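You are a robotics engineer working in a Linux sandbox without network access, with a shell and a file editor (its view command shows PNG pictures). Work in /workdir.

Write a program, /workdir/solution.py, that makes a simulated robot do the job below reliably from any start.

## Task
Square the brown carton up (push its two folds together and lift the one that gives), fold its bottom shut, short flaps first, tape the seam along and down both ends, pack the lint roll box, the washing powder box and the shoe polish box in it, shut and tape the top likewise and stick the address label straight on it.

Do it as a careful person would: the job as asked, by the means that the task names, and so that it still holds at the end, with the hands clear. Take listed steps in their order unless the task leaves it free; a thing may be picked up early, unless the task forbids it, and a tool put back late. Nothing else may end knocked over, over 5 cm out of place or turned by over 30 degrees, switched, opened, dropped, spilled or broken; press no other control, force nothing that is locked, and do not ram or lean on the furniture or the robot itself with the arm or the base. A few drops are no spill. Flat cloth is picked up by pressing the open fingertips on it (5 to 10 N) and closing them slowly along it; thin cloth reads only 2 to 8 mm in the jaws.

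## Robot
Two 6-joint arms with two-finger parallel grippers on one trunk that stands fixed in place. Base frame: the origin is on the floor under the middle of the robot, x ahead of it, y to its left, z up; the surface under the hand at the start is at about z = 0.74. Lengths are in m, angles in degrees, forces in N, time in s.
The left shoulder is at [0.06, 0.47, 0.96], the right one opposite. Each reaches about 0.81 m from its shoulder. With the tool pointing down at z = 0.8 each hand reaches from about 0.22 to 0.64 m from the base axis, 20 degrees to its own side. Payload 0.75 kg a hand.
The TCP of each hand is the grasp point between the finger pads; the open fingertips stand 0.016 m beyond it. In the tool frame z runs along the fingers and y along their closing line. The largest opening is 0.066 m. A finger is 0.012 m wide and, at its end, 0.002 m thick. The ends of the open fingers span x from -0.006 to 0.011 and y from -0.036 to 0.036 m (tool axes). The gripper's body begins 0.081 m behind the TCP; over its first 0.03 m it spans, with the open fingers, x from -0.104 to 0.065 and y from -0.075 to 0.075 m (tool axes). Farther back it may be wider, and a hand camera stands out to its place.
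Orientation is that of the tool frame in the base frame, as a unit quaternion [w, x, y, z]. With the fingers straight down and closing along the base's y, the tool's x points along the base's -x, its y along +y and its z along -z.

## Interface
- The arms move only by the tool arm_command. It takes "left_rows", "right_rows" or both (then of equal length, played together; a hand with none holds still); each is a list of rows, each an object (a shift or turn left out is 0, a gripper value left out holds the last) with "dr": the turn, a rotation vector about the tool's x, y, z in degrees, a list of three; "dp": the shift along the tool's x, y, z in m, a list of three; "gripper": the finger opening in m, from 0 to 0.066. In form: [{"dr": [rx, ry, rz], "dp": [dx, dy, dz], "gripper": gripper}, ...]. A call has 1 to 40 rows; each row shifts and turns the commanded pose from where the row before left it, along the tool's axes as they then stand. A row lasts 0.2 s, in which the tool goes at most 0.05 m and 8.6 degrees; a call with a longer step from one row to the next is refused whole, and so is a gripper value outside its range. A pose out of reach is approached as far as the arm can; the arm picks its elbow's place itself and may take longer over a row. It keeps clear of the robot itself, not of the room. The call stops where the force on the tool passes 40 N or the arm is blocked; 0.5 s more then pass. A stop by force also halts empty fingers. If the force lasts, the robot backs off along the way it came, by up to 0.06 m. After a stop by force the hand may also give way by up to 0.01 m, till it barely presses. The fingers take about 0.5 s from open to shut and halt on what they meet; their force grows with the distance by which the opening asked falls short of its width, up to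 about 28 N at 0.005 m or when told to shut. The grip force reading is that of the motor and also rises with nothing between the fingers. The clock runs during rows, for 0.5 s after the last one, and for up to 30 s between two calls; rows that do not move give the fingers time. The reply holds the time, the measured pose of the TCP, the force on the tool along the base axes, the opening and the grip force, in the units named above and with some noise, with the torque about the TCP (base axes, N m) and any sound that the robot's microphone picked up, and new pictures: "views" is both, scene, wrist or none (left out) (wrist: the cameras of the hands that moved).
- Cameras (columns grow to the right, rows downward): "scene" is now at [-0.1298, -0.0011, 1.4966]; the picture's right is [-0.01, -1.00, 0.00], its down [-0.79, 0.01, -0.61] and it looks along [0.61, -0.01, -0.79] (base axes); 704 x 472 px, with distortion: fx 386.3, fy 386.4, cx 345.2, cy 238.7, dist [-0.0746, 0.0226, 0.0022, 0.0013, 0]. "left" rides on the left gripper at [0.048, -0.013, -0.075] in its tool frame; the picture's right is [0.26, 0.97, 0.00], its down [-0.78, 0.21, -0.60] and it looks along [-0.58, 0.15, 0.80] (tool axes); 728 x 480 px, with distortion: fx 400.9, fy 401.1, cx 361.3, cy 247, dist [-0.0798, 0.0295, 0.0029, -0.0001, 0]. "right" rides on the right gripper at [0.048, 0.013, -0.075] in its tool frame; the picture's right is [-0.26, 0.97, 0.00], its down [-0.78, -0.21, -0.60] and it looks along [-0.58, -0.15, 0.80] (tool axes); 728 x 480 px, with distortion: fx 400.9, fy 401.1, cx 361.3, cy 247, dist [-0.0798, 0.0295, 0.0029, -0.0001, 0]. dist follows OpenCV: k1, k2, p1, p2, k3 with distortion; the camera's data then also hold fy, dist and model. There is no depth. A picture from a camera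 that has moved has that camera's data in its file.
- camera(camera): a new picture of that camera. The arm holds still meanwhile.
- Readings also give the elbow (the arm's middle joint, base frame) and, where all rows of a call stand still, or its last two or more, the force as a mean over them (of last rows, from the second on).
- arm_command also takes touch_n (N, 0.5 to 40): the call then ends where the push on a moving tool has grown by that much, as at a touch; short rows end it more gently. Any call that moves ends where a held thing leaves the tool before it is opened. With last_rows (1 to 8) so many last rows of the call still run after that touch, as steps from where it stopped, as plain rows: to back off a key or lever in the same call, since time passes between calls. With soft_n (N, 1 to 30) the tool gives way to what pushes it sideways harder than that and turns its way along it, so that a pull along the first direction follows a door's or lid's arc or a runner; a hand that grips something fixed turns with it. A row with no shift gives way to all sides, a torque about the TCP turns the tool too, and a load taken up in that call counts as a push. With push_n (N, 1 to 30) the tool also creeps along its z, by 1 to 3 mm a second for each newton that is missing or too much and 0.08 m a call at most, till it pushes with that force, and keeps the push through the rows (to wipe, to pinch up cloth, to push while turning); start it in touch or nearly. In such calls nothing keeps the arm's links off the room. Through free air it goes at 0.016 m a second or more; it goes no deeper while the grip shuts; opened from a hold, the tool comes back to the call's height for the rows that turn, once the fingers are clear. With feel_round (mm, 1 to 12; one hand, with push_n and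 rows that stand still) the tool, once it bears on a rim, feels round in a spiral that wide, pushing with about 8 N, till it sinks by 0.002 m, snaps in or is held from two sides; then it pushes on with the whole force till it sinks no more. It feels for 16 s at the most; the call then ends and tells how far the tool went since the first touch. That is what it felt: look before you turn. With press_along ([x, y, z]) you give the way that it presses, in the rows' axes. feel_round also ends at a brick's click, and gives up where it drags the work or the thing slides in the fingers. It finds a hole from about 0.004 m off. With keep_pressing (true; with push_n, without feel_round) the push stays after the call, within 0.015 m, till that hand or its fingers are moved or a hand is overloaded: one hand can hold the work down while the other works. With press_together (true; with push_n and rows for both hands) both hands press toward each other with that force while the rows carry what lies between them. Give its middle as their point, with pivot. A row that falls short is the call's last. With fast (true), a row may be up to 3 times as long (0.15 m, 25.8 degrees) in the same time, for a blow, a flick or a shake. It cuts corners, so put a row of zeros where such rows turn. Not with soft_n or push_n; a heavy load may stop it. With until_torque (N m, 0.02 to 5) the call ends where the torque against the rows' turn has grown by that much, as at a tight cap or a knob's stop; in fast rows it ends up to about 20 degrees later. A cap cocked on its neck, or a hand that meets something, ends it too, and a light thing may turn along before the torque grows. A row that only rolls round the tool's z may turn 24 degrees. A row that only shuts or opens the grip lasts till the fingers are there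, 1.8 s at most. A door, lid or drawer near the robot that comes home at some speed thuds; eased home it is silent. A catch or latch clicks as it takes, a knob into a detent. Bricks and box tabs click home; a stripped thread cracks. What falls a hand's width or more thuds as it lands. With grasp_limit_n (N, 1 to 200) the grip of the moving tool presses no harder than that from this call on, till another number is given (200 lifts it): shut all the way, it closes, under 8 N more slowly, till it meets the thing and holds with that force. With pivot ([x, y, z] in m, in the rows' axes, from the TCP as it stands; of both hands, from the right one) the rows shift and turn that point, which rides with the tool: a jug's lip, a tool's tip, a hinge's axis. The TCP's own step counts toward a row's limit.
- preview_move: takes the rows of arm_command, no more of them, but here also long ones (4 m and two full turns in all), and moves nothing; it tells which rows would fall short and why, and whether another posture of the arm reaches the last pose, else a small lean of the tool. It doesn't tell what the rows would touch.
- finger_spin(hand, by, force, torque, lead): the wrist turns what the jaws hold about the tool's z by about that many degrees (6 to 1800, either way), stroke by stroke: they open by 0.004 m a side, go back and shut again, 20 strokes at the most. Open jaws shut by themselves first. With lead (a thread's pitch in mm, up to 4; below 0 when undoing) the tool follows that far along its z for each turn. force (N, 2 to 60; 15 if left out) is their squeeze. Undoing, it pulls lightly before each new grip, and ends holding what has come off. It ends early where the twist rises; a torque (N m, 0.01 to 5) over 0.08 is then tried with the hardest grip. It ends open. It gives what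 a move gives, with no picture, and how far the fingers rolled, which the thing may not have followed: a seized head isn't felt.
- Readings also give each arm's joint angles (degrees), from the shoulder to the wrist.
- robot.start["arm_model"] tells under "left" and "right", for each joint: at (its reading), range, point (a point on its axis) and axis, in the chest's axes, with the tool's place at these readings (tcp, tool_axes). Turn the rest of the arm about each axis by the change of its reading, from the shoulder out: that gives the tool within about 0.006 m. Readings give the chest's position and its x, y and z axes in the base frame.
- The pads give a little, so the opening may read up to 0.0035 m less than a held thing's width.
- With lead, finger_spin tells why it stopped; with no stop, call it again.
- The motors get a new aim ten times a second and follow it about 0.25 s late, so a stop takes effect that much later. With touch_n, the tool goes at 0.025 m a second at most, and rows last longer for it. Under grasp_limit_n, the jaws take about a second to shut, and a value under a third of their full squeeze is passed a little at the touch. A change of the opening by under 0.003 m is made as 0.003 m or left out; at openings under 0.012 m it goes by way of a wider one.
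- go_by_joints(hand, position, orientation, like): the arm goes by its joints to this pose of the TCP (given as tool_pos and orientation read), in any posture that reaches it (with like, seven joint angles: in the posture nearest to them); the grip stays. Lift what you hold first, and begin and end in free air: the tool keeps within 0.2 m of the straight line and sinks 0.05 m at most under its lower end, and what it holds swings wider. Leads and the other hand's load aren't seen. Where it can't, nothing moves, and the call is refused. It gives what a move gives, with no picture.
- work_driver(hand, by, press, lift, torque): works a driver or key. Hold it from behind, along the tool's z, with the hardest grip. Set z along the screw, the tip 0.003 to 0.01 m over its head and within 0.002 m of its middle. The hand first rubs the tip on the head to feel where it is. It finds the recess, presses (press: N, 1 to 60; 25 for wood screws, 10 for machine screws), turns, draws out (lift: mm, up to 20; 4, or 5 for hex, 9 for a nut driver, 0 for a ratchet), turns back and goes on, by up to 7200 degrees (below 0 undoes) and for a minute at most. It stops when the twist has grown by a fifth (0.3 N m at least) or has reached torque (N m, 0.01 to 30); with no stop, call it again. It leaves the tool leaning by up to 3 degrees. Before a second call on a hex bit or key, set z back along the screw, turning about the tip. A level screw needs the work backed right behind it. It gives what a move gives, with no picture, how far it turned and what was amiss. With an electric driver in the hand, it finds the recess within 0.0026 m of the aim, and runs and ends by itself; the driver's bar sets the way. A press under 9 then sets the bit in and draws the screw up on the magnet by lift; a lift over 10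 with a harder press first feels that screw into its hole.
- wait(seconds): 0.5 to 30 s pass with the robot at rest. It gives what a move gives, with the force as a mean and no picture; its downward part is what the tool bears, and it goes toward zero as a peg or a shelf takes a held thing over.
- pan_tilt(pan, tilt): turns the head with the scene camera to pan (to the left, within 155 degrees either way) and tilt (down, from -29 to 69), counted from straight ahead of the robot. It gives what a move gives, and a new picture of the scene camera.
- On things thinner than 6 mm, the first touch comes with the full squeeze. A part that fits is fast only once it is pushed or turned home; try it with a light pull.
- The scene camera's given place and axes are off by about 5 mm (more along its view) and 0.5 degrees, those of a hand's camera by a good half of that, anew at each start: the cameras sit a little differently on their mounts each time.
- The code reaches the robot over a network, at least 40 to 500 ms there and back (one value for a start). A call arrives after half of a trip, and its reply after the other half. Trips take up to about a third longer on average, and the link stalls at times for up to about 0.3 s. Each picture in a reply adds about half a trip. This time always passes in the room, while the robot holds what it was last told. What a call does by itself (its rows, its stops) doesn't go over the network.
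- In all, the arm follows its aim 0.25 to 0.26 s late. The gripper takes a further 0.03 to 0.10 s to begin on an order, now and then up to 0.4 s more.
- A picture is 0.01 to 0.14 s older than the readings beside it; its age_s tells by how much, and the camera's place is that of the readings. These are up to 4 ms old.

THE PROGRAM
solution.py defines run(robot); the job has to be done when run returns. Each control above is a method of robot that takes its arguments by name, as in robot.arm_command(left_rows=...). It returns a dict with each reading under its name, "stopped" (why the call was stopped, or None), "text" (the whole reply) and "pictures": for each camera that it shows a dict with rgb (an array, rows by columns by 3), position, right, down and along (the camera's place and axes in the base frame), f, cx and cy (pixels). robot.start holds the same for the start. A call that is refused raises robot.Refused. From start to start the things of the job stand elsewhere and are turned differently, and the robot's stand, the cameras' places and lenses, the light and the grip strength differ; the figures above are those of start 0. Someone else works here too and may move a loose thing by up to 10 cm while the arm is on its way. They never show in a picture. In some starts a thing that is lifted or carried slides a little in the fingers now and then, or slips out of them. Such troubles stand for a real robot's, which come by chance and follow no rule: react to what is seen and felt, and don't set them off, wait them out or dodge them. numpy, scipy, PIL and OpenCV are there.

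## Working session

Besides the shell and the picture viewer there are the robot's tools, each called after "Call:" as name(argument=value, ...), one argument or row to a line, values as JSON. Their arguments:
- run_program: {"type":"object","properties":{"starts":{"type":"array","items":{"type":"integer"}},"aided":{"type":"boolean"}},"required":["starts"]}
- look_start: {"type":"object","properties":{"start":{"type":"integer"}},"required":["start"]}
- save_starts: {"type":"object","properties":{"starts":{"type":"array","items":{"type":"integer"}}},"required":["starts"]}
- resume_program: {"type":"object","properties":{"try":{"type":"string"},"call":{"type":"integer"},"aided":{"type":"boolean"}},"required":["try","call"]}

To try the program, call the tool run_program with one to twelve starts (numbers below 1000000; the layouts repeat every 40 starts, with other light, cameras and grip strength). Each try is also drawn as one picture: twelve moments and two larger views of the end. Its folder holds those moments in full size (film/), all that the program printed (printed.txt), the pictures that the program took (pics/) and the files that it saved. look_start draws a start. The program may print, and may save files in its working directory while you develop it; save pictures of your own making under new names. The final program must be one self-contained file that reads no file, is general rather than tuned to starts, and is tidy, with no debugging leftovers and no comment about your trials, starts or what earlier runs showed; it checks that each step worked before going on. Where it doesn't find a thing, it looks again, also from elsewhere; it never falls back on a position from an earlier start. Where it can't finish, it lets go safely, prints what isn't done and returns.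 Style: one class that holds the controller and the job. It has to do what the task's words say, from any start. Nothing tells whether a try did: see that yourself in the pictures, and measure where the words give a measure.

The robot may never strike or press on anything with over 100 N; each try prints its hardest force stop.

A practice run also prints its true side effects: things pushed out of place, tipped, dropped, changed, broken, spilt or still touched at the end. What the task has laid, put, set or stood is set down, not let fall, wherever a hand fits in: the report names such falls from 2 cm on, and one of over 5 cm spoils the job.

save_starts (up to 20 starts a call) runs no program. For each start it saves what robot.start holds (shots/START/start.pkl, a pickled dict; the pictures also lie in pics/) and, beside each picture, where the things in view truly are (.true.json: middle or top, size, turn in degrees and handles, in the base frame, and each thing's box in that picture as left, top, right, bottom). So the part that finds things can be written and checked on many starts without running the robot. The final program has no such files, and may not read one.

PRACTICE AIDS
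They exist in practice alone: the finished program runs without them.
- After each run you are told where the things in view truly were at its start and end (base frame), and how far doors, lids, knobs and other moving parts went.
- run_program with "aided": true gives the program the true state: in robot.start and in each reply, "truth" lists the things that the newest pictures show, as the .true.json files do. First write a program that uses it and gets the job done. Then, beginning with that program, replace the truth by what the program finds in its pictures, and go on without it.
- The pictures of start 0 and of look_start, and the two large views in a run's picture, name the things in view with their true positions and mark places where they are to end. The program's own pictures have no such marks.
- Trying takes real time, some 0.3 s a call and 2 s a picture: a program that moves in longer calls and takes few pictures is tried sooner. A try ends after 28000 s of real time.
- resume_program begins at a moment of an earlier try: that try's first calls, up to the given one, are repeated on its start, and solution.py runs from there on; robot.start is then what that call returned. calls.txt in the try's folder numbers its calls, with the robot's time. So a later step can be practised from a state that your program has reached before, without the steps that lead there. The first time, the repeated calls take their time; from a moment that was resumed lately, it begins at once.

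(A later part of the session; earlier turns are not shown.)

```bash
cd /workdir && cat src/d_ctrl.py src/e_look.py
```

```text
class Packer:
    """The controller of the two arms, and the job."""

    def __init__(self, robot):
        self.robot, self.reading, self.heard = robot, robot.start, []
        self.error = {camera: np.zeros(12) for camera in HANDS + ("scene",)}
        self.opening = {hand: OPEN for hand in HANDS}
        self.held = {hand: np.zeros((0, 4)) for hand in HANDS}
        self.payload = {hand: (0.0, NONE) for hand in HANDS}
        self.aim, self.aim_joints, self.sent, self.trim, self.drag = {}, {}, {}, {}, {}
        self.obstacles = {"platform": block((-0.117, 0, 0.79), 0, (0.6, 1.3, 0.086)),
                          "leaflets": block((0.96, 0, 0.85), 0, (0.4, 2, 0.3)),
                          "other work": block((0.6, 0.7, 0.78), 0, (0.56, 0.6, 0.1)),
                          "head": block((-0.25, 0, 1.3), 0, (0.3, 0.16, 0.9))}
        self.wood, self.things, self.way_back, self.filled = {}, {}, {}, LONG - 0.003
        self.carton = self.height = self.lower = self.gun = self.least_swing = None
        for hand in HANDS:
            self.adopt(hand)

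    # Readings

    def call(self, control, **arguments):
        reply = getattr(self.robot, control)(**arguments)
        if "left_tool_pos" in reply:
            self.reading = reply
        self.heard += [line for line in reply["text"].split("\n") if line.startswith("heard")]
        return reply

    def read_pose(self, hand):
        w, x, y, z = self.reading[hand + "_orientation"]
        return np.array(self.reading[hand + "_tool_pos"]), Rotation.from_quat([x, y, z, w]).as_matrix()

    def joints(self, hand):
        """The true joint angles; the finer reading of the tool's pose sharpens them."""
        q = np.delete(self.reading[hand + "_joint angles"], 2)
        (place, axes), model = self.read_pose(hand), forward(hand, q)
        q = q + self.joint_change(hand, q, place - model[0], to_vector(axes @ model[1].T))
        return q + self.error[hand][:6]

    def joint_change(self, hand, q, shift, twist):
        scale = vec(1, 1, 1, 0.2, 0.2, 0.2)
        slopes = jacobian(hand, q) * scale[:, None]
        return np.linalg.solve(slopes.T @ slopes + 4e-4 * np.eye(6), slopes.T @ (np.r_[np.degrees(shift), twist] * scale))

    def pose(self, hand):
        return at(*forward(hand, self.joints(hand))[:2], NONE)

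    def point(self, hand, tool_point=TIP):
        place, axes, _ = self.pose(hand)
        return place + axes @ tool_point

    def width(self, hand):
        return self.reading[hand + "_width"]

    def adopt(self, hand):
        """Takes the hand's present pose as its aim, as the robot does after a stop."""
        self.aim_joints[hand], self.aim[hand], self.sent[hand] = self.joints(hand), self.pose(hand), self.read_pose(hand)
        self.trim[hand], self.drag[hand] = np.zeros(6), np.zeros(6)

    def shoot(self, camera, head=None):
        """A picture with its camera's pose as read; head is the pan and tilt for the scene camera."""
        if head is None or np.abs(np.subtract(self.reading["head pan, tilt"], head)).max() < 1:
            picture = self.call("camera", camera=camera)["pictures"][camera]
        else:
            picture = self.call("pan_tilt", pan=float(head[0]), tilt=float(head[1]))["pictures"][camera]
        shot = {key: picture[key] for key in ("f", "fy", "cx", "cy", "dist")}
        shot.update(camera=camera, rgb=np.ascontiguousarray(picture["rgb"], np.uint8), place=np.array(picture["position"]),
                    axes=frame(np.array(picture["along"]), x=np.array(picture["right"])),
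                    arms=[self.spheres(hand, self.joints(hand)) for hand in HANDS])
        if camera in HANDS:
            shot["q"] = self.joints(camera) - self.error[camera][:6]
        return shot

    # Room for the arms

    def spheres(self, hand, q, opening=None):
        """The hand, what it holds, the forearm and the upper arm (last twelve rows)."""
        tcp, axes, elbow, wrist = forward(hand, q)
        tool = np.r_[hand_spheres(self.opening[hand] if opening is None else opening), self.held[hand]]
        return np.r_[placed(tool, (tcp, axes)), rod(wrist, elbow, 0.042, 7), rod(elbow, shoulder(hand), 0.045, 5)]

    def room(self, hand, path, opening=None, ignore=(), extra=(), fingers=True, partner=True):
        """The least distance from anything at each posture of a path."""
        boxes = [box for name, box in self.obstacles.items() if not name.startswith(tuple(ignore))] + list(extra)
        others = rod(shoulder(hand), shoulder(hand) - 0.12 * Z, 0.08, 3)
        if partner:
            others = np.r_[others, self.spheres(OTHER[hand], self.aim_joints[OTHER[hand]])]
        gaps = []
        for q in path:
            body = self.spheres(hand, q, opening)[0 if fingers else 10:]
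            gap = min(gap_between(body[:-8], others), gap_between(body[:-13], body[-4:]),
                      (body[:, 2] - body[:, 3]).min() - TABLE, *(gap_to(body[:-2], box) for box in boxes))
            gaps.append(min(gap, gap_between(body, others[3:])) if partner else gap)
        return np.array(gaps)

    def trace(self, hand, waypoints, start=None):
        """Joint paths along waypoints within the joints' ranges: from a start, or with reach to spare for each bend of the wrist."""
        dense = [waypoints[0]]
        for a, b in zip(waypoints, waypoints[1:]):
            count = steps(a, b, 0.03, 12)
            dense += [between(a, b, (i + 1) / count) for i in range(count)]
        paths = []
        for q in inverse(hand, dense[0]) if start is None else [start]:
            path = []
            for waypoint in dense:
                last, q = q, nearest(hand, waypoint, q, 0.008 if start is None else 0)
                if q is None or margin(q - self.error[hand][:6]) < 2 or np.abs(q - last).max() > 50:
                    break
                path.append(q)
            else:
                paths.append(np.array(path))
        return paths

    def ease(self, hand, path):
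        """How well a joint path keeps from the joints' ends, a straight wrist and a stretched elbow; 1 at best."""
        return min(1, min(map(margin, path)) / 15, np.abs(path[:, 4]).min() / 25, (path[:, 2].min() - 20) / 25)

    def workable(self, hand, waypoints, least=0.004, **options):
        return any(self.ease(hand, path) > 0.15 and self.room(hand, path, partner=False, **options).min() > least
                   for path in self.trace(hand, waypoints))

    def easiest(self, hand, choices, enough=0.6):
        """The first list of waypoints that the arm follows with enough ease, or else the one with the most."""
        return max(choices, key=lambda waypoints: min(enough, max((self.ease(hand, path) for path in self.trace(hand, waypoints)), default=-9)))

    def route(self, hand, goal):
        """Postures that lead through free air to the goal."""
        start, random = self.aim_joints[hand], np.random.default_rng(0)
        ends = self.room(hand, [start, goal]) - 0.004

        def free(a, b):
            path = np.linspace(a, b, int(np.abs(b - a).max() / 4) + 2)
            need = np.minimum(ends[0] + 0.001 * np.abs(path - start).max(1), ends[1] + 0.001 * np.abs(path - goal).max(1))
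            return all(self.room(hand, [path[i]])[0] >= min(need[i], 0.03) for i in random.permutation(len(path)))

        if free(start, goal):
            return [goal]
        trees = [[start]], [[goal]]
        for attempt in range(3000):
            near, far = trees[attempt % 2], trees[1 - attempt % 2]
            branch = near[random.integers(len(near)) if attempt > 150 else 0]
            via = branch[-1] + random.random() * (far[0][0] - branch[-1]) * (attempt % 3 > 0)
            via = via + random.normal(size=6) * vec(15, 15, 15, 25, 20, 25) * min(2, 0.4 + attempt / 100)
            if margin(via) < 8 or via[2] < 20 or not free(branch[-1], via):
                continue
            near.append(branch + [via])
            for other in sorted(far, key=lambda b: np.abs(b[-1] - via).sum())[:2] + far[:1]:
                if free(via, other[-1]):
                    way = near[-1] + other[::-1]
                    return (way[::-1] if attempt % 2 else way)[1:]
        raise Failed(f"the {hand} arm finds no free way")

    # Motion

    def command(self, hand, q, load):
        """The pose to ask for, so that the soft joints come to q and the tool exerts the load."""
        self.drag[hand] = np.clip(self.drag[hand] + (q - self.aim_joints[hand]) / 0.5, -1, 1)
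        self.aim_joints[hand] = q
        weight, centre = self.payload[hand]
        load = load + np.r_[weight * Z, np.cross(forward(hand, q)[1] @ centre, weight * Z)]
        ask = (q - self.error[hand][:6] + SAG * own_weight(hand, q) + FRICTION * self.drag[hand] + self.trim[hand]
               + jacobian(hand, q).T @ load / STIFFNESS)
        return forward(hand, np.clip(ask, LIMITS[:, 0] + 0.3, LIMITS[:, 1] - 0.3))[:2]

    def play(self, poses, grip, **options):
        """Sends the hands through lists of commanded poses; false if the robot stopped short."""
        rows = {hand: [] for hand in poses}
        for goals in zip(*poses.values()):
            legs = {hand: (at(*self.sent[hand], NONE), at(*goal, NONE)) for hand, goal in zip(poses, goals)}
            count = max(steps(a, b, 0.048, 8.3) for a, b in legs.values())
            for (hand, (a, b)), i in itertools.product(legs.items(), range(count)):
                (place, axes), self.sent[hand] = self.sent[hand], between(a, b, (i + 1) / count)[:2]
                rows[hand].append({"dp": (axes.T @ (self.sent[hand][0] - place)).tolist(),
                                   "dr": to_vector(axes.T @ self.sent[hand][1]).tolist(),
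                                   **({"gripper": float(grip[hand])} if hand in grip else {})})
        self.opening.update(grip)
        for first in range(0, len(rows[next(iter(rows))]), 40):
            reply = self.call("arm_command", **{hand + "_rows": rows[hand][first:first + 40] for hand in rows}, **options)
            if reply["stopped"] or "out of reach" in reply["text"]:
                for hand in rows:
                    self.adopt(hand)
                return False
        return True

    def move(self, paths, step=0.02, angle=6, grip=None, hold=0, **options):
        """Moves the hands together along equally long lists of waypoints, by so much a row."""
        aims = {hand: [(self.aim[hand], self.aim_joints[hand])] for hand in paths}
        for goals in zip(*paths.values()):
            legs = {hand: (aims[hand][-1][0], goal) for hand, goal in zip(paths, goals)}
            count = max(max(steps(a, b, step, angle), int(np.linalg.norm(b[2][:3] - a[2][:3]) / 3)) for a, b in legs.values())
            for (hand, (a, b)), i in itertools.product(legs.items(), range(count)):
                waypoint = between(a, b, (i + 1) / count)
                q = nearest(hand, waypoint, aims[hand][-1][1], -0.008)
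                if q is None or margin(q - self.error[hand][:6]) < -3:
                    raise Failed(f"the {hand} arm can't follow its path")
                aims[hand].append((waypoint, q))
        poses = {}
        for hand, path in aims.items():
            poses[hand] = [self.command(hand, q, waypoint[2]) for waypoint, q in path[1:]]
            poses[hand] += poses[hand][-1:] * hold
            self.aim[hand] = path[-1][0]
        return self.play(poses, grip or {}, **options)

    def go(self, hand, *waypoints, grip=None, **options):
        return self.move({hand: waypoints}, grip=None if grip is None else {hand: grip}, **options)

    def shift(self, hand, by, **options):
        return self.go(hand, shifted(self.aim[hand], by), **options)

    def set_grip(self, hand, opening, force=200):
        return self.go(hand, self.aim[hand], grip=opening, hold=3 if force == 200 else 6, grasp_limit_n=force)

    def settle(self, *hands, within=0.002, but=(), rounds=4):
        """Trims the command till the fingertips are at their aim, except along the given directions."""
        for _ in range(rounds):
            astray = {}
            for hand in hands:
                place, axes, _ = self.pose(hand)
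                miss, twist = self.aim[hand][0] - place, to_vector(self.aim[hand][1] @ axes.T)
                for direction in but:
                    miss, twist = miss - direction * (direction @ miss), NONE
                if np.linalg.norm(miss) > within or np.linalg.norm(twist) > 600 * within:
                    self.trim[hand] = np.clip(self.trim[hand] + 0.8 * self.joint_change(
                        hand, self.aim_joints[hand], miss, twist), -4, 4)
                    astray[hand] = [self.aim[hand]]
            if not astray or not self.move(astray, hold=1):
                return

    def jump(self, hand, q):
        """Goes to a posture nearby by the joints, which also ties the rows' commanded pose down anew."""
        self.trim[hand] = np.zeros(6)
        place, axes = self.sent[hand] = self.command(hand, q, np.zeros(6))
        self.aim[hand] = at(*forward(hand, q)[:2], NONE)
        x, y, z, w = Rotation.from_matrix(axes).as_quat().tolist()
        try:
            stopped = self.call("go_by_joints", hand=hand, position=place.tolist(), orientation=[w, x, y, z],
                                like=np.insert(q - self.error[hand][:6], 2, 0).tolist())["stopped"]
        except self.robot.Refused:
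            stopped = True
        if stopped:
            self.adopt(hand)
        return not stopped

    def swing(self, hand, goal):
        """Turns the joints evenly to a posture. Rows leave the bend of a straight wrist open, so it passes that by the joints."""
        def rest_of_way():
            return np.linspace(self.aim_joints[hand], goal, int(np.abs(goal - self.aim_joints[hand]).max() / 6) + 2)

        if np.abs(rest_of_way()[:, 4]).min() < 15 and all(self.jump(hand, q) for q in rest_of_way()[:0:-10][::-1]):
            return True
        return (self.play({hand: [self.command(hand, q, np.zeros(6)) for q in rest_of_way()[1:]]}, {})
                and np.abs(self.joints(hand) - goal).max() < 40)

    def travel(self, hand, goal, grip=None):
        """Takes the arm through free air to a posture."""
        if grip is not None and grip != self.opening[hand]:
            self.set_grip(hand, grip)
        for _ in range(4):
            if all(self.swing(hand, via) for via in self.route(hand, goal)):
                self.jump(hand, goal)
                if np.abs(self.joints(hand) - goal).max() < 15:
                    return
            log("astray", self.joints(hand), goal)
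            self.adopt(hand)
        raise Failed(f"the {hand} arm is held up on its way")

    def approach(self, hand, waypoints, grip=None):
        """Travels to the first waypoint, in the posture in which the arm can best follow them all."""
        paths = self.trace(hand, waypoints)
        if not paths:
            raise Failed(f"the {hand} arm can't reach its work")
        best = max(paths, key=lambda path: self.ease(hand, path) - np.abs(path[0] - self.aim_joints[hand]).sum() / 1500)
        self.travel(hand, best[0], grip)

    def rest(self, *hands):
        for hand in hands:
            if np.abs(self.aim_joints[hand] - REST).max() > 1:
                self.travel(hand, REST)

    def calibrate(self):
        """Finds the offsets of the joints and camera mounts from pictures taken in many postures."""
        self.obstacles["unseen"] = block((0.5, 0, 0.78), 0, (0.7, 1.4, 0.1))
        self.rest(*HANDS)
        shots = [self.shoot("scene", head) for head in ((15, 50), (-15, 50), (0, 55))]
        for hand in HANDS:
            for q in SURVEY:
                self.travel(hand, q)
                shots.append(self.shoot(hand))
            self.rest(hand)
        self.error, counts = adjust_bundle(shots)
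        if counts[:2].min() < 100 or counts[2] < 20:
            raise Failed("the cameras could not be calibrated")
        for hand in HANDS:
            self.aim_joints[hand] = self.aim_joints[hand] + self.error[hand][:6]
            self.aim[hand] = at(*forward(hand, self.aim_joints[hand])[:2], NONE)
        for camera, error in self.error.items():
            self.wood[camera] = wood_colour([corrected(shot, error) for shot in shots if shot["camera"] == camera])

    # Looking

    def look(self, camera="scene", head=(0, 55)):
        view = corrected(self.shoot(camera, head if camera == "scene" else None), self.error[camera])
        view["colour"] = log_colour(view["rgb"]) - self.wood[camera]
        return view

    def find_flat(self, view):
        guesses = candidates(view, "card", TABLE + 0.01, FLAT, np.arange(45, 136, 5))
        return best_fit([fit([view], flat_model, guess, (0.02, 0.02, 6), "card") for guess in guesses], 0.12)

    def find_box(self, view, name):
        """A box on the table: its middle and the heading of its long side."""
        (colour, size), fits = GOODS[name], []
        for x, y, _ in candidates(view, colour, TABLE + size[2] / 2, size + 0.01, np.arange(0, 180, 15), 4):
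            if clearance([on_table((x, y, 0), (0.01, 0.01, 0.01))], self.blocks_of("gun")) > 0.005:
                rough = [fit([view], box_model(size), (x, y, yaw), (0.012, 0.012, 14), colour, scales=(1, 0.4, 0.15))
                         for yaw in range(0, 180, 20)]
                fits.append(fit([view], box_model(size), best_fit(rough, -1), (0.005, 0.005, 8), colour))
        return best_fit(fits, 0.2)

    def find_label(self, view):
        fits = []
        for guess in candidates(view, "white", TABLE + LABEL_HEIGHT, LABEL, np.arange(-60, 61, 10), 6):
            place, quality = fit([view], label_model, guess, (0.015, 0.015, 12), "white")
            feeder = np.array([vec(*place[:2], TABLE + LABEL_HEIGHT) + turn(Z, place[2]) @ vec(x, y, 0)
                               for x in (0, 0.03, 0.06) for y in (-0.048, 0.048)])
            if sample(likeness(view, "dark"), project(view, feeder)).mean() > 0.5:
                fits.append((place, quality))
        return best_fit(fits, 0.3)

    def find_gun(self, view):
        hubs = candidates(view, "red", TABLE + 0.053, (0.064, 0.064), [0], 4)
        rough = [fit([view], gun_model, (*(hub - turn(Z, yaw) @ ROLL)[:2], yaw), (0.01, 0.01, 10), "gun", scales=(1, 0.4))
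                 for hub in hubs for yaw in range(-45, 61, 15)]
        guess = best_fit(rough, 0.1)
        return None if guess is None else best_fit([fit([view], gun_model, guess, (0.005, 0.005, 4), "gun")], 0.2)

    def blocks_of(self, *names):
        return [box for key, box in self.obstacles.items() if key.startswith(names)]

    def note(self, name, place):
        self.things[name] = place
        self.obstacles.update({f"{name} {k}": box for k, box in enumerate(blocks(name, place))})

    def forget(self, name):
        self.obstacles = {key: box for key, box in self.obstacles.items() if not key.startswith(name)}

    def views(self):
        """Pictures of the table, from ever more places."""
        yield self.look()
        self.rest(*HANDS)
        for head in ((0, 55), (20, 48), (-20, 48)):
            yield self.look(head=head)
        for hand in HANDS:
            for q in SURVEY[[7, 4, 1]]:
                self.travel(hand, q)
                yield self.look(hand)
            self.rest(hand)

    def locate(self, *names):
        """Finds things on the table afresh."""
        missing = list(names)
        for view in self.views():
            for name in list(missing):
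                place = self.find_box(view, name) if name in GOODS else getattr(self, "find_" + name)(view)
                if place is not None and in_sight(view, np.concatenate(MODELS[name][0](place)[0])).mean() > 0.6:
                    self.note(name, place)
                    missing.remove(name)
            if not missing:
                return
        raise Failed("not found: " + ", ".join(missing))

    def refine(self, name, *cameras):
        """Measures a thing from close by; false if it is no longer where it was."""
        model, colour, least = MODELS[name]
        place, quality = fit([self.look(camera) for camera in cameras], model, self.things[name], (0.012, 0.012, 10), colour)
        log("refine", name, place, place - self.things[name], quality)
        if quality > least:
            self.note(name, place)
        return quality > least
```

```bash
cd /workdir && cat src/f_boxes.py src/h_flaps.py; cat dev/har.py
```

```text
    # Sliding and carrying things

    def sliding(self, name, goal, hand, spot):
        """Waypoints that slide a thing to a goal with the fingertips pressed on a spot of its top, if the hand can do that."""
        start, top = self.things[name], TABLE + SHAPES[name][0][0][2]
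        ends = [vec(*place[:2], top) + turn(Z, place[2] - start[2]) @ spot for place in (start, goal)]
        for (pitch, spin), skew in itertools.product(DRAGGING, (0, 25, -25, 45, -45)):
            axes = sloping(heading(azimuth(ends[0] - shoulder(hand)) + skew), pitch) @ turn(Z, spin)
            path = [at(ends[0] + 0.045 * Z, axes), *(at(end, axes, force=-6 * Z) for end in ends), at(ends[1] + 0.045 * Z, axes)]
            if self.workable(hand, path, opening=0, ignore=[name]):
                return path
        return None

    def plan_slide(self, name, goal):
        """The paths by which one hand slides a box, or both hands the flat carton, to a goal."""
        start = self.things[name]
        if name in GOODS:
            paths = ((hand, self.sliding(name, goal, hand, 0.012 * heading(azimuth(start - goal)))) for hand in HANDS)
            return next(({hand: path} for hand, path in paths if path), None)
        pairs = ({hand: self.sliding(name, goal, hand, turn(Z, start[2]) @ vec(-0.1 * SIDE[hand], near, 0)) for hand in HANDS}
                 for near in (0, -0.05, 0.05))
        return next((paths for paths in pairs if all(paths.values())), None)

    def slide(self, name, goal):
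        paths, before = self.plan_slide(name, goal), self.things[name]
        if paths is None:
            raise Failed("the carton is out of reach")
        for hand, path in paths.items():
            self.approach(hand, path, OPEN)
        if self.refine(name, hand if name in GOODS else "scene") and np.linalg.norm((self.things[name] - before)[:2]) < 0.015:
            off = (self.things[name] - before) * (1, 1, 0)
            self.move({hand: [shifted(path[0], off)] for hand, path in paths.items()}, grip=dict.fromkeys(paths, 0), hold=2)
            self.settle(*paths)
            self.move({hand: [shifted(path[1], off), (path[1][0] + off, *path[1][1:])] for hand, path in paths.items()}, step=0.01, hold=1)
            self.move({hand: path[2:3] for hand, path in paths.items()}, step=0.006, angle=2, hold=1)
            self.settle(*paths, but=[Z], within=0.004)
            self.move({hand: [shifted(path[2], NONE), path[3]] for hand, path in paths.items()}, step=0.01)
            self.set_grip(hand, OPEN)
            self.note(name, goal); log("slid", name, before, goal); self.peek(name)
        self.look_again(name, hand)

    def look_again(self, name, hand):
        """Measures a thing that the hand has just left, or else searches for it."""
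        there = name in GOODS and self.refine(name, hand)
        self.rest(*HANDS)
        if not there:
            self.locate(name)

    def holding(self, place, grip, lift=0.0):
        """The waypoint at which a hand with this grip has its box at a place."""
        axes = turn(Z, place[2])
        return at(vec(*place[:2], TABLE + lift) + axes @ grip[0], axes @ grip[1], NONE)

    def box_grips(self, name, place, leans=LEANS, least=0.001, zones=()):
        """The hands and tool poses (in the box's axes) that can take a box at a place."""
        size = GOODS[name][1]
        for lean, way, hand in itertools.product(leans, (0, 180), sorted(HANDS, key=lambda hand: SIDE[hand] * place[1])):
            back = np.interp(lean, (-45, -10, 10, 20, 25, 45), (-0.015, 0, 0, -0.011, 0.008, 0.015))
            grip = turn(Z, way) @ vec(-back, 0, size[2] - 0.008), turn(Z, way) @ turn(Y, -lean) @ DOWN
            low = self.holding(place, grip)
            if inverse(hand, low, 0.015) and self.workable(hand, [shifted(low, 0.06 * Z), low], least, opening=OPEN, ignore=[name], extra=zones):
                yield hand, grip

    def plan_carry(self, name, choices, ignore=()):
        """The first of the choices of hand, grip and goal that works, with the least height at which the box gets there."""
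        start, size = self.things[name], GOODS[name][1]
        others = [box for key, box in self.obstacles.items() if not key.startswith(name)]
        for hand, grip, goal in choices:
            goal = vec(*goal[:2], start[2] + wrap(goal[2] - start[2]))
            way = [on_table(place, size) for place in np.linspace(start, goal, 12)]
            lift = 0.015 + max([0] + [box[0][2] + box[2][2] + 0.005 - TABLE for box in others if clearance(way, [box]) < 0.01])
            path = [self.holding(place, grip, z) for place, z in
                    ((start, 0.06), (start, 0), (start, lift), (goal, lift), (goal, 0), (goal, max(lift, 0.06)))]
            if self.trace(hand, path[-2:]) and self.workable(hand, path, 0.001, opening=OPEN, ignore=[name, *ignore]):
                return hand, grip, goal, lift, path
        return None

    def lies_well(self, name, place, zones, leans, spare=0.0):
        """Whether a box at a place is outside the zones, and a hand can take it there with one of the leans, if any are given."""
        return (clearance([on_table(place, GOODS[name][1])], zones) > 0.002 + spare
                and (not leans or any(self.box_grips(name, place, leans, 0.001 + 0.7 * spare, zones))))

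    def parking(self, name, zones, leans):
        """Choices of hand, grip and goal that bring a box to a free place where it lies well, the nearest first."""
        start, size = self.things[name], GOODS[name][1]
        grips = list(self.box_grips(name, start))
        others = self.blocks_of(*(set(SHAPES) - {name}), "carton", "other work")
        spots = [vec(x, y) for x in np.arange(0.275, 0.66, 0.015) for y in np.arange(-0.38, 0.37, 0.02)]
        spots.sort(key=lambda spot: np.linalg.norm(spot - start[:2]) + (abs(spot[1]) < 0.13) + 0.2 * (spot[1] < -0.35))
        for twists, spot, hand in itertools.product(((0, 35, -35), (70, -70, 105, -105)), spots, {hand: None for hand, _ in grips}):
            outward = spot - shoulder(hand)[:2]
            for goal in (vec(*spot, 0.7 * azimuth(outward) + twist) for twist in twists):
                if (np.linalg.norm(outward) < (0.6 if leans == PACKING_LEANS else 0.69) and clearance([on_table(goal, size)], others) > 0.025
                        and self.lies_well(name, goal, zones, leans, 0.01)):
                    yield from ((hand, grip, goal + 180 * Z * (grip[1][0, 0] > 0)) for owner, grip in grips if owner == hand)

    def sliding_place(self, name, zones, leans):
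        """The nearest place to which a box can be slid so that it lies well, even if it stays a little behind."""
        start, size = self.things[name], GOODS[name][1]
        others = self.blocks_of(*(set(SHAPES) - {name}), "carton")
        least = min(0.012, clearance(self.blocks_of(name), others) - 0.002)
        for distance, way in itertools.product((0.04, 0.07, 0.1, 0.14, 0.18), range(60, 420, 15)):
            change = distance * heading(way)
            if (clearance([on_table(start + change * share, size) for share in np.linspace(0.2, 1, 5)], others) > least
                    and all(self.lies_well(name, start + change - lag * heading(way), zones, leans, 0.004) for lag in (0, 0.015))
                    and self.plan_slide(name, start + change)):
                return start + change
        return None

    def take_box(self, name, hand, grip, path):
        """Grips a box and lifts it a little; false if it is no longer there."""
        size = GOODS[name][1]
        self.approach(hand, path, OPEN)
        if not self.refine(name, hand):
            return False
        low = self.holding(self.things[name], grip)
        if not self.trace(hand, [self.aim[hand], shifted(low, 0.04 * Z), low, *path[2:]], self.aim_joints[hand]):
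            return False
        self.go(hand, shifted(low, 0.04 * Z))
        self.settle(hand, within=0.0015)
        if self.go(hand, low, step=0.01):
            self.settle(hand)
            self.set_grip(hand, 0, 10)
        if abs(self.width(hand) - size[1] + 0.001) > 0.005:
            self.let_go(hand)
            return False
        self.forget(name)
        self.way_back[hand] = [shifted(low, 0.06 * Z), low]
        body = rod(vec(size[1] - size[0], 0, size[2]) / 2, vec(size[0] - size[1], 0, size[2]) / 2, size[1] / 2, 3)
        self.held[hand], self.payload[hand] = placed(body, (-grip[1].T @ grip[0], grip[1].T)), (1.0, NONE)
        return True

    def let_go(self, hand, opening=OPEN, away=0.06 * Z):
        self.held[hand], self.payload[hand] = np.zeros((0, 4)), (0.0, NONE)
        self.way_back.pop(hand, None)
        self.set_grip(hand, opening)
        self.shift(hand, away)

    def carry_box(self, name, hand, grip, goal, lift, path):
        if self.take_box(name, hand, grip, path):
            if self.go(hand, *path[2:4], shifted(path[4], 0.01 * Z), step=0.015, angle=5):
                self.go(hand, path[4], step=0.005)
            self.let_go(hand)
            self.note(name, goal); log("carried", name, goal); self.peek(name)
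        self.look_again(name, hand)

    def move_box(self, name, *demands):
        """Carries or slides a box so that it meets an earlier demand (zones and leans) than it does now; false if it can't."""
        for demand in itertools.takewhile(lambda demand: not self.lies_well(name, self.things[name], *demand), demands):
            plan = self.plan_carry(name, self.parking(name, *demand))
            if plan:
                self.carry_box(name, *plan)
                return True
            goal = self.sliding_place(name, *demand)
            if goal is not None:
                self.slide(name, goal)
                return True
        return False

    def boxes_in(self, zones):
        """The boxes on the table that reach into the zones, from right to left."""
        return sorted((name for name in GOODS if name in self.things and not self.lies_well(name, self.things[name], zones, None)),
                      key=lambda name: self.things[name][1])

    def clear(self, zones):
        """Takes the boxes out of the zones."""
        for _ in range(8):
            if not any(self.move_box(name, (zones, None), ([], LEANS)) for name in self.boxes_in(zones)):
                break
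        if self.boxes_in(zones):
            raise Failed("the boxes can't be cleared away")

    # The standing carton. Its sides are the near and far end and the right and left long side.

    def stand(self, place, lower):
        """Notes where the carton stands with its upper flaps open; lower is the angle of the flaps beneath."""
        self.carton, self.lower = np.r_[place[:3], np.zeros(5)], lower
        self.height = TABLE + WALL + (0.001 if lower else FLAP)
        self.enclose()

    def enclose(self):
        axes = turn(Z, self.carton[2])
        points = np.concatenate(carton_model(self.height, self.lower)(self.carton)[0]) @ axes
        self.obstacles["carton"] = block(axes @ (points.min(0) + points.max(0)) / 2, self.carton[2], np.ptp(points, 0))

    def fit_carton(self, view, search=False):
        spread = 0.02, 0.02, 10, 2 if self.lower else 12, 8, 8, 8, 8
        place, quality = fit_card(view, carton_model(self.height, self.lower), self.carton, spread, search)
        return np.r_[place[:4], self.carton[4:]], quality

    def carton_stayed(self, within=0.012):
        """Measures the carton past the arms; false if it is no longer where it was."""
        place, quality = self.fit_carton(self.look())
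        log("stayed", place, quality); self.say()
        stayed = quality > 0.15 and np.all(np.abs(place - self.carton)[:3] < vec(1, 1, 500) * within)
        if stayed:
            self.carton = place
        return stayed

    def find_carton(self):
        """Measures the carton with the arms out of the way, and searches for it if need be."""
        self.rest(*HANDS)
        for view in self.views():
            place, quality = self.fit_carton(view, search=True)
            log("carton", place, quality); self.say()
            if quality > 0.18:
                self.carton = place
                return self.enclose()
        raise Failed("the carton is lost from sight")

    def get_ready(self, plan, *openings):
        """Takes hands to the start of the paths that plan gives, and again if the carton has been moved meanwhile."""
        for _ in range(3):
            for (hand, path), opening in zip(plan().items(), itertools.cycle(openings)):
                self.approach(hand, path, opening)
            if self.carton_stayed():
                return plan()
            self.find_carton()
        raise Failed("the carton doesn't stay in its place")

    def rim(self):
        """The middle of the carton's upper face and the ways from there to its near end and to its right side."""
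        return vec(*self.carton[:2], self.height + WALL + 0.001), heading(self.carton[2]), heading(self.carton[2] + 90 + self.carton[3])

    def together(self, *stages, **options):
        return self.move({hand: [stage[hand] for stage in stages] for hand in HANDS}, **options)

    def at_short_flaps(self, place, lift=0.0):
        """Waypoints that pinch both upright short flaps; the place is the carton's x, y, heading and skew."""
        centre, along = vec(*place[:2], self.height + WALL + 0.05 + lift), heading(place[2])
        normal, right = heading(place[2] + place[3]), heading(place[2] + place[3] + 90)
        return {"left": at(centre + along * (LONG - 0.002) + normal * 0.012, frame(-normal * sin(18) - Z * cos(18), x=right), NONE),
                "right": at(centre - along * (LONG - 0.002), frame(-right * sin(12) - Z * cos(12), x=right), NONE)}

    def pinch(self, hand, path, force=200):
        self.go(hand, *path)
        self.settle(hand)
        self.set_grip(hand, 0, force)
        log("pinch", self.width(hand))

    def carry_carton(self, goal):
        """Carries the open carton to a goal by its short flaps and sets it square; the right hand keeps its hold."""
        def plan():
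            return self.each_hand([self.at_short_flaps(*stage) for stage in ((self.carton, 0.06), (self.carton,), (place,), (place, 0.06))])

        place = vec(*goal, 0 if self.lower else 2)
        for _ in range(3):
            for hand, path in reversed(self.get_ready(plan, 0.05).items()):
                self.pinch(hand, path[:2])
            stages = self.at_short_flaps(self.carton, 0.006), self.at_short_flaps(place, 0.006), self.at_short_flaps(place)
            if min(map(self.width, HANDS)) > 0.001 and self.together(*stages, step=0.008, angle=3, hold=1):
                self.carton[:4] = place; self.peek()
                self.let_go("left", 0.05)
                return self.enclose()
            span = self.point("left") - self.point("right")
            self.carton[:3] = *(self.point("right") + span / 2)[:2], azimuth(span)
            self.enclose()
            for hand in HANDS:
                self.let_go(hand, 0.05)
            self.find_carton()
        raise Failed("the carton slips from the fingers")

    def on_flap(self, side, angle, radius, offset=0.0, clear=0.0):
        """A point over a flap's outside, at a radius from its hinge; the offset goes to the left side or the near end."""
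        middle, along, right = self.rim()
        out = (along, -along, right, -right)[side]
        hinge = middle + (out * (LONG - 0.002) - right * offset - 0.004 * Z if side < 2 else out * (SHORT - 0.002) + along * offset - 0.001 * Z)
        return hinge + radius * (Z * cos(angle) - out * sin(angle)) + clear * (out * cos(angle) + Z * sin(angle))

    def folding(self, flap):
        """Waypoints that fold a flap in. The finger's side bears down on its edge, so the carton doesn't slide."""
        way, offset, end = ((180, 0.01, 62), (-40, 0.04, 85), (-80, -0.01, 88), (130, 0.03, 80))[flap]
        way, start = heading(self.carton[2] + way), np.clip(self.carton[4 + flap], -25, 45)
        path = [at(self.on_flap(flap, angle, FLAP, offset), sloping(way, np.interp(angle, (-25, 0, 20, 60, 88), (-22, 0, 3, 18, 36))),
                   vec(0.014, 0, -0.004), -(3, 4.5)[flap > 1] / sin(max(angle, 35)) * Z) for angle in np.linspace(start, end, 7)]
        return [shifted(path[0], 0.04 * Z), shifted(path[0], 0.012 * Z), shifted(path[0], NONE), *path]

    def fold(self, hand, flap):
        """Creases a flap, which then springs half way back."""
        self.approach(hand, self.folding(flap), 0)
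        self.carton_stayed(0.03)
        path = self.folding(flap)
        self.go(hand, *path[:2])
        self.settle(hand)
        self.go(hand, *path[2:6], step=0.006); self.peek()
        self.go(hand, *path[6:], step=0.006, hold=1); self.peek()
        self.go(hand, *(shifted(path[-k], lift * Z) for k, lift in ((2, -0.005), (3, 0), (4, 0.005), (4, 0.03))), step=0.01); self.peek()
        self.carton[4 + flap] = 27 if flap == NEAR else 42

    def lift_off(self, hand, height=0.07):
        back = -unit(self.aim[hand][1][:, 2] * (1, 1, 0))
        self.go(hand, shifted(self.aim[hand], 0.02 * Z + 0.003 * back), shifted(self.aim[hand], height * Z + 0.03 * back), step=0.012)

    def pressing(self, flap, axes, tip, radius, offset, end, force):
        """Waypoints on which a fingertip presses a creased flap down to an angle."""
        path = [at(self.on_flap(flap, angle, radius, offset, 0.002), axes, tip, -force * np.interp(angle, (50, 90), (0, 1)) * Z)
                for angle in np.linspace(self.carton[4 + flap], end, 6)]
        return [shifted(path[0], 0.055 * Z), *path]

    def press(self, hand, path):
        """Presses flaps down along a path, and makes sure that they went."""
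        if not self.go(hand, *path, step=0.008, hold=1) or self.pose(hand)[0][2] > path[-1][0][2] + 0.018:
            raise Failed("a flap doesn't go down")
        log("press", (self.pose(hand)[0] - path[-1][0]) * 1000)

    def hold_down(self, hand, flap):
        """Keeps the near or the right flap shut with the fingertips."""
        self.carton_stayed(0.03)
        way, pitch, *press = (180, 35, 0.042, 0.03, 100, 6) if flap == NEAR else (-65, 58, 0.05, -0.035, 90, 11)
        path = self.pressing(flap, sloping(heading(self.carton[2] + way), pitch), vec(0.011, 0, 0.016), *press)
        self.go(hand, path[0])
        self.settle(hand)
        self.press(hand, path[1:]); self.peek()
        self.carton[4 + flap] = press[2]

    def crease_far_flap(self):
        """Pinches the far flap against its wall, so that it stays in."""
        def plan():
            middle, along, right = self.rim()
            axes = frame(-right * sin(12) - Z * cos(12), x=right)
            inner = vec(0.0025, np.sign(axes[:, 1] @ along) * 0.034, 0.015)
            return self.pressing(FAR, axes, inner, 0.05, 0.005, 135, 4) + [at(self.on_flap(FAR, 180, 0.042, 0.005), axes)]

        self.approach("right", plan(), OPEN)
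        self.carton_stayed(0.03)
        path = plan()
        self.go("right", path[0])
        self.settle("right")
        self.press("right", path[1:]); self.peek()
        self.set_grip("right", 0, 10); self.peek()
        self.set_grip("right", OPEN)
        self.go("right", *(shifted(waypoint, NONE) for waypoint in path[-2::-1]), step=0.012); self.peek()
        self.carton[4 + FAR] = 98

    def straddling(self):
        """Waypoints that press the left flap shut too, with a fingertip of the left hand on each long flap."""
        middle, along, right = self.rim()
        holds = [at(middle + 0.065 * along, sloping(heading(self.carton[2] + way), pitch), vec(0.011, 0, 0.016), -17 * Z)
                 for way, pitch in ((185, 58), (195, 58), (195, 35))]
        return self.easiest("left", [[shifted(hold, z * Z - t * right) for z, t in ((0.09, 0.014), (0.04, 0.014), (0.02, 0.004), (0, 0))]
                                     + [hold] for hold in holds])

    def fold_flaps(self):
        """Folds the upper flaps in, the short ones first; the left hand ends holding them shut."""
        self.fold("left", NEAR)
        self.hold_down("left", NEAR)
        self.let_go("right", away=0.055 * Z)
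        self.fold("right", FAR)
        self.crease_far_flap(); self.mark("far")
        self.fold("right", RIGHT)
        self.hold_down("right", RIGHT)
        self.lift_off("left", 0.11); self.mark("right")
        self.fold("left", LEFT)
        self.hold_shut()
        self.lift_off("right")

    def hold_shut(self):
        self.approach("left", self.straddling(), OPEN)
        self.carton_stayed(0.03)
        path = self.straddling()
        self.go("left", path[0])
        self.settle("left")
        self.press("left", path[1:]); self.peek()
        self.set_grip("left", 0.045); self.peek()
        self.carton[4:] = 90
        self.enclose()
import sys,pickle,re,glob,traceback,os,time
sys.path.insert(0,'/workdir/dev')
import job
from job import *
np.set_printoptions(precision=3,suppress=True,linewidth=220)
_f=[]
def log(*a):
    if not _f: _f.append(open('log.txt','w'))
    _f[0].write(' '.join(str(x) for x in a)+'\n'); _f[0].flush()
job.log=log; job.print=log
class Dev(Packer):
    verbose=0; n=0; done=0; until=10; spy=1
    def __init__(s,robot,resume=None):
        s.truth={}; s.lags=[]; s.marks={}; s.kept=[]
        super().__init__(robot)
        if resume:
            s.marks=pickle.load(open(f'/workdir/runs/{resume[0]}/marks.pkl','rb')); st=pickle.loads(s.marks[resume[1]]); s.__dict__.update(st); s.marks={k:v for k,v in s.marks.items() if k<=resume[1]}
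            if 'left_tool_pos' in robot.start: assert np.abs(np.subtract(robot.start['right_tool_pos'],s.reading['right_tool_pos'])).max()<.003,'resume mismatch'
    def mark(s,name=''):
        st={k:v for k,v in s.__dict__.items() if k not in ('robot','marks','verbose','lags','kept','until','spy','once')}; st['reading']={k:v for k,v in s.reading.items() if k!='pictures'}
        s.marks[s.n]=pickle.dumps(st); pickle.dump(s.marks,open('marks.pkl','wb')); log(f'== mark {s.n} {name} t={s.reading["time"]:.0f}')
    def call(s,control,**a):
        try: r=super().call(control,**a)
        except s.robot.Refused as e: log('REFUSED',control,e); raise
        s.n+=1
        if r.get('pictures'):
            for t in r.get('truth') or []:
                s.truth[t['name'].replace('brown carton ','')]=t
                if t['name'].endswith('wall') and 'now' in t and 'left wall' in s.truth: s.truth['left wall']={**s.truth['left wall'],'now':180-t['now'] if 'back' in t['name'] else t['now']}
        x=[l for l in r['text'].split('\n') if l and not re.match(r'(time|left_|right_|chest|head pan|(left|right) joints allow|stops so|picture)',l)]
        x=[l[:150] for l in x if control in ('arm_command','wait') or r['stopped']]
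        if control=='arm_command':
            for h in HANDS:
                if h+'_rows' in a: s.lags.append((h,s.aim_joints[h],s.aim_joints[h]-s.joints(h),s.drag[h],s.trim[h],s.aim[h][2]))
        if x or (s.verbose and control=='arm_command'): log(f'#{s.n}',*[s.brief(h) for h in HANDS if h+'_rows' in a],*x)
        return r
    def brief(s,h):
        return f"{h[0]} {s.point(h)} e{((s.aim[h][0]-s.pose(h)[0])*1000).round().astype(int)} F{np.round(s.reading[h+'_force']).astype(int)} w{s.width(h):.3f} q{s.joints(h).round().astype(int)}"
    def shoot(s,camera,head=None):
        v=super().shoot(camera,head); s.kept.append((s.n,{**v,'rgb':cv2.imencode('.png',v['rgb'])[1]},dict(s.truth),dict(s.error),pickle.dumps((s.carton,s.things,s.wood)))); return v
    def say(s,*names):
        o=[]
        for n,t in s.truth.items():
            if 'now' in t and (n=='left wall' or 'flap' in n and abs(t['now'])>1.5): o.append(''.join(w[0] if i!=1 or w=='wall' else w[0].upper() for i,w in enumerate(n.replace('back','Kback').split()[:2]))+f"={t['now']:.0f}")
            elif n in ('brown carton',)+names: o.append(f"{n.split()[-1]}:{t.get('centre',t.get('top'))} y{t['yaw']:.0f} t{t.get('tilt')}")
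        log(f'#{s.n} T',' '.join(sorted(o)))
    def check(s):
        o=[]
        for n,p in s.things.items():
            t=s.truth.get({'gun':'red tape gun','label':'address label','flat':'inside'}.get(n,n))
            if not t or not s.blocks_of(n): continue
            c=vec(*t['top'][:2],0)+turn(Z,t['yaw'])@vec(.075,.045,0) if n=='flat' else t['centre']
            o.append(f"{n[:4]} {(p[0]-c[0])*1000:.0f},{(p[1]-c[1])*1000:.0f},{wrap(p[2]-t['yaw']-90*(n not in('flat','gun')),180):.0f}")
        log('err',*o)
    def gun_truth(s):
        g=s.truth['red tape gun']; p,R,_=s.pose('right'); v=R.T@(np.array(g['centre'])-g['handles'][0]); o=R.T@(np.array(g['centre'])-p)
        sw=np.degrees(np.arctan2(v[0],v[2])); ln=np.degrees(np.arcsin(v[1]/np.linalg.norm(v)))+10.25
        A=gun_in_hand((sw,ln,0,0,0))[1]; rol=p+R@(o+A@ROLLER); c=s.truth['brown carton']; a=heading(c['yaw']+180); a=a*np.sign(a@heading(s.carton[2])); r=np.cross(Z,a)
        m=np.array(c['centre']); m=m-r*.076*np.sign((m-s.rim()[0])@r); m[2]=s.rim()[0][2]
        log(f'#{s.n} T gun sw {sw:.1f} play {ln:.1f} grip',(-A.T@o-GRIP).round(3),'roller s,t,z',vec((rol-m)@a,(rol-m)@r,(rol-m)[2]),f'lean {np.degrees(np.arcsin((R@A)[:,0]@a)):.0f}','C',m[:2],c['yaw'],c.get('tilt'),f"w{s.width('right')} N{s.reading['right_finger_force']:.0f} F{np.dot(s.reading['right_force'],a):.1f},{s.reading['right_force'][2]:.1f}",'e',((s.aim['right'][0]-p)*1000).round().astype(int))
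    def peek_gun(s):
        if s.spy: s.shoot('scene'); s.gun_truth()
    once=0
    def taped(s): return super().taped() or s.once
    def skip(s,l): del l[s.until:]; del l[:s.done]
    def stage(s): s.done+=1; s.mark(f'STAGE{s.done}')
    def trace_back(s): log(' < '.join(f.name for f in traceback.extract_tb(sys.exc_info()[2])[::-1])); s.peek(*GOODS,'address label','red tape gun'); s.mark('FAILED')
    def peek(s,*names,head=None):
        if s.spy: s.shoot('scene',head); s.say(*names)
def go(robot,f,resume=None):
    d=Dev(robot,resume)
    try: f(d)
    except BaseException: log(''.join(traceback.format_exc().splitlines(True)[-7:]))
    pickle.dump(d.kept,open('kept.pkl','wb')); pickle.dump(d.lags,open('lags.pkl','wb'))
```

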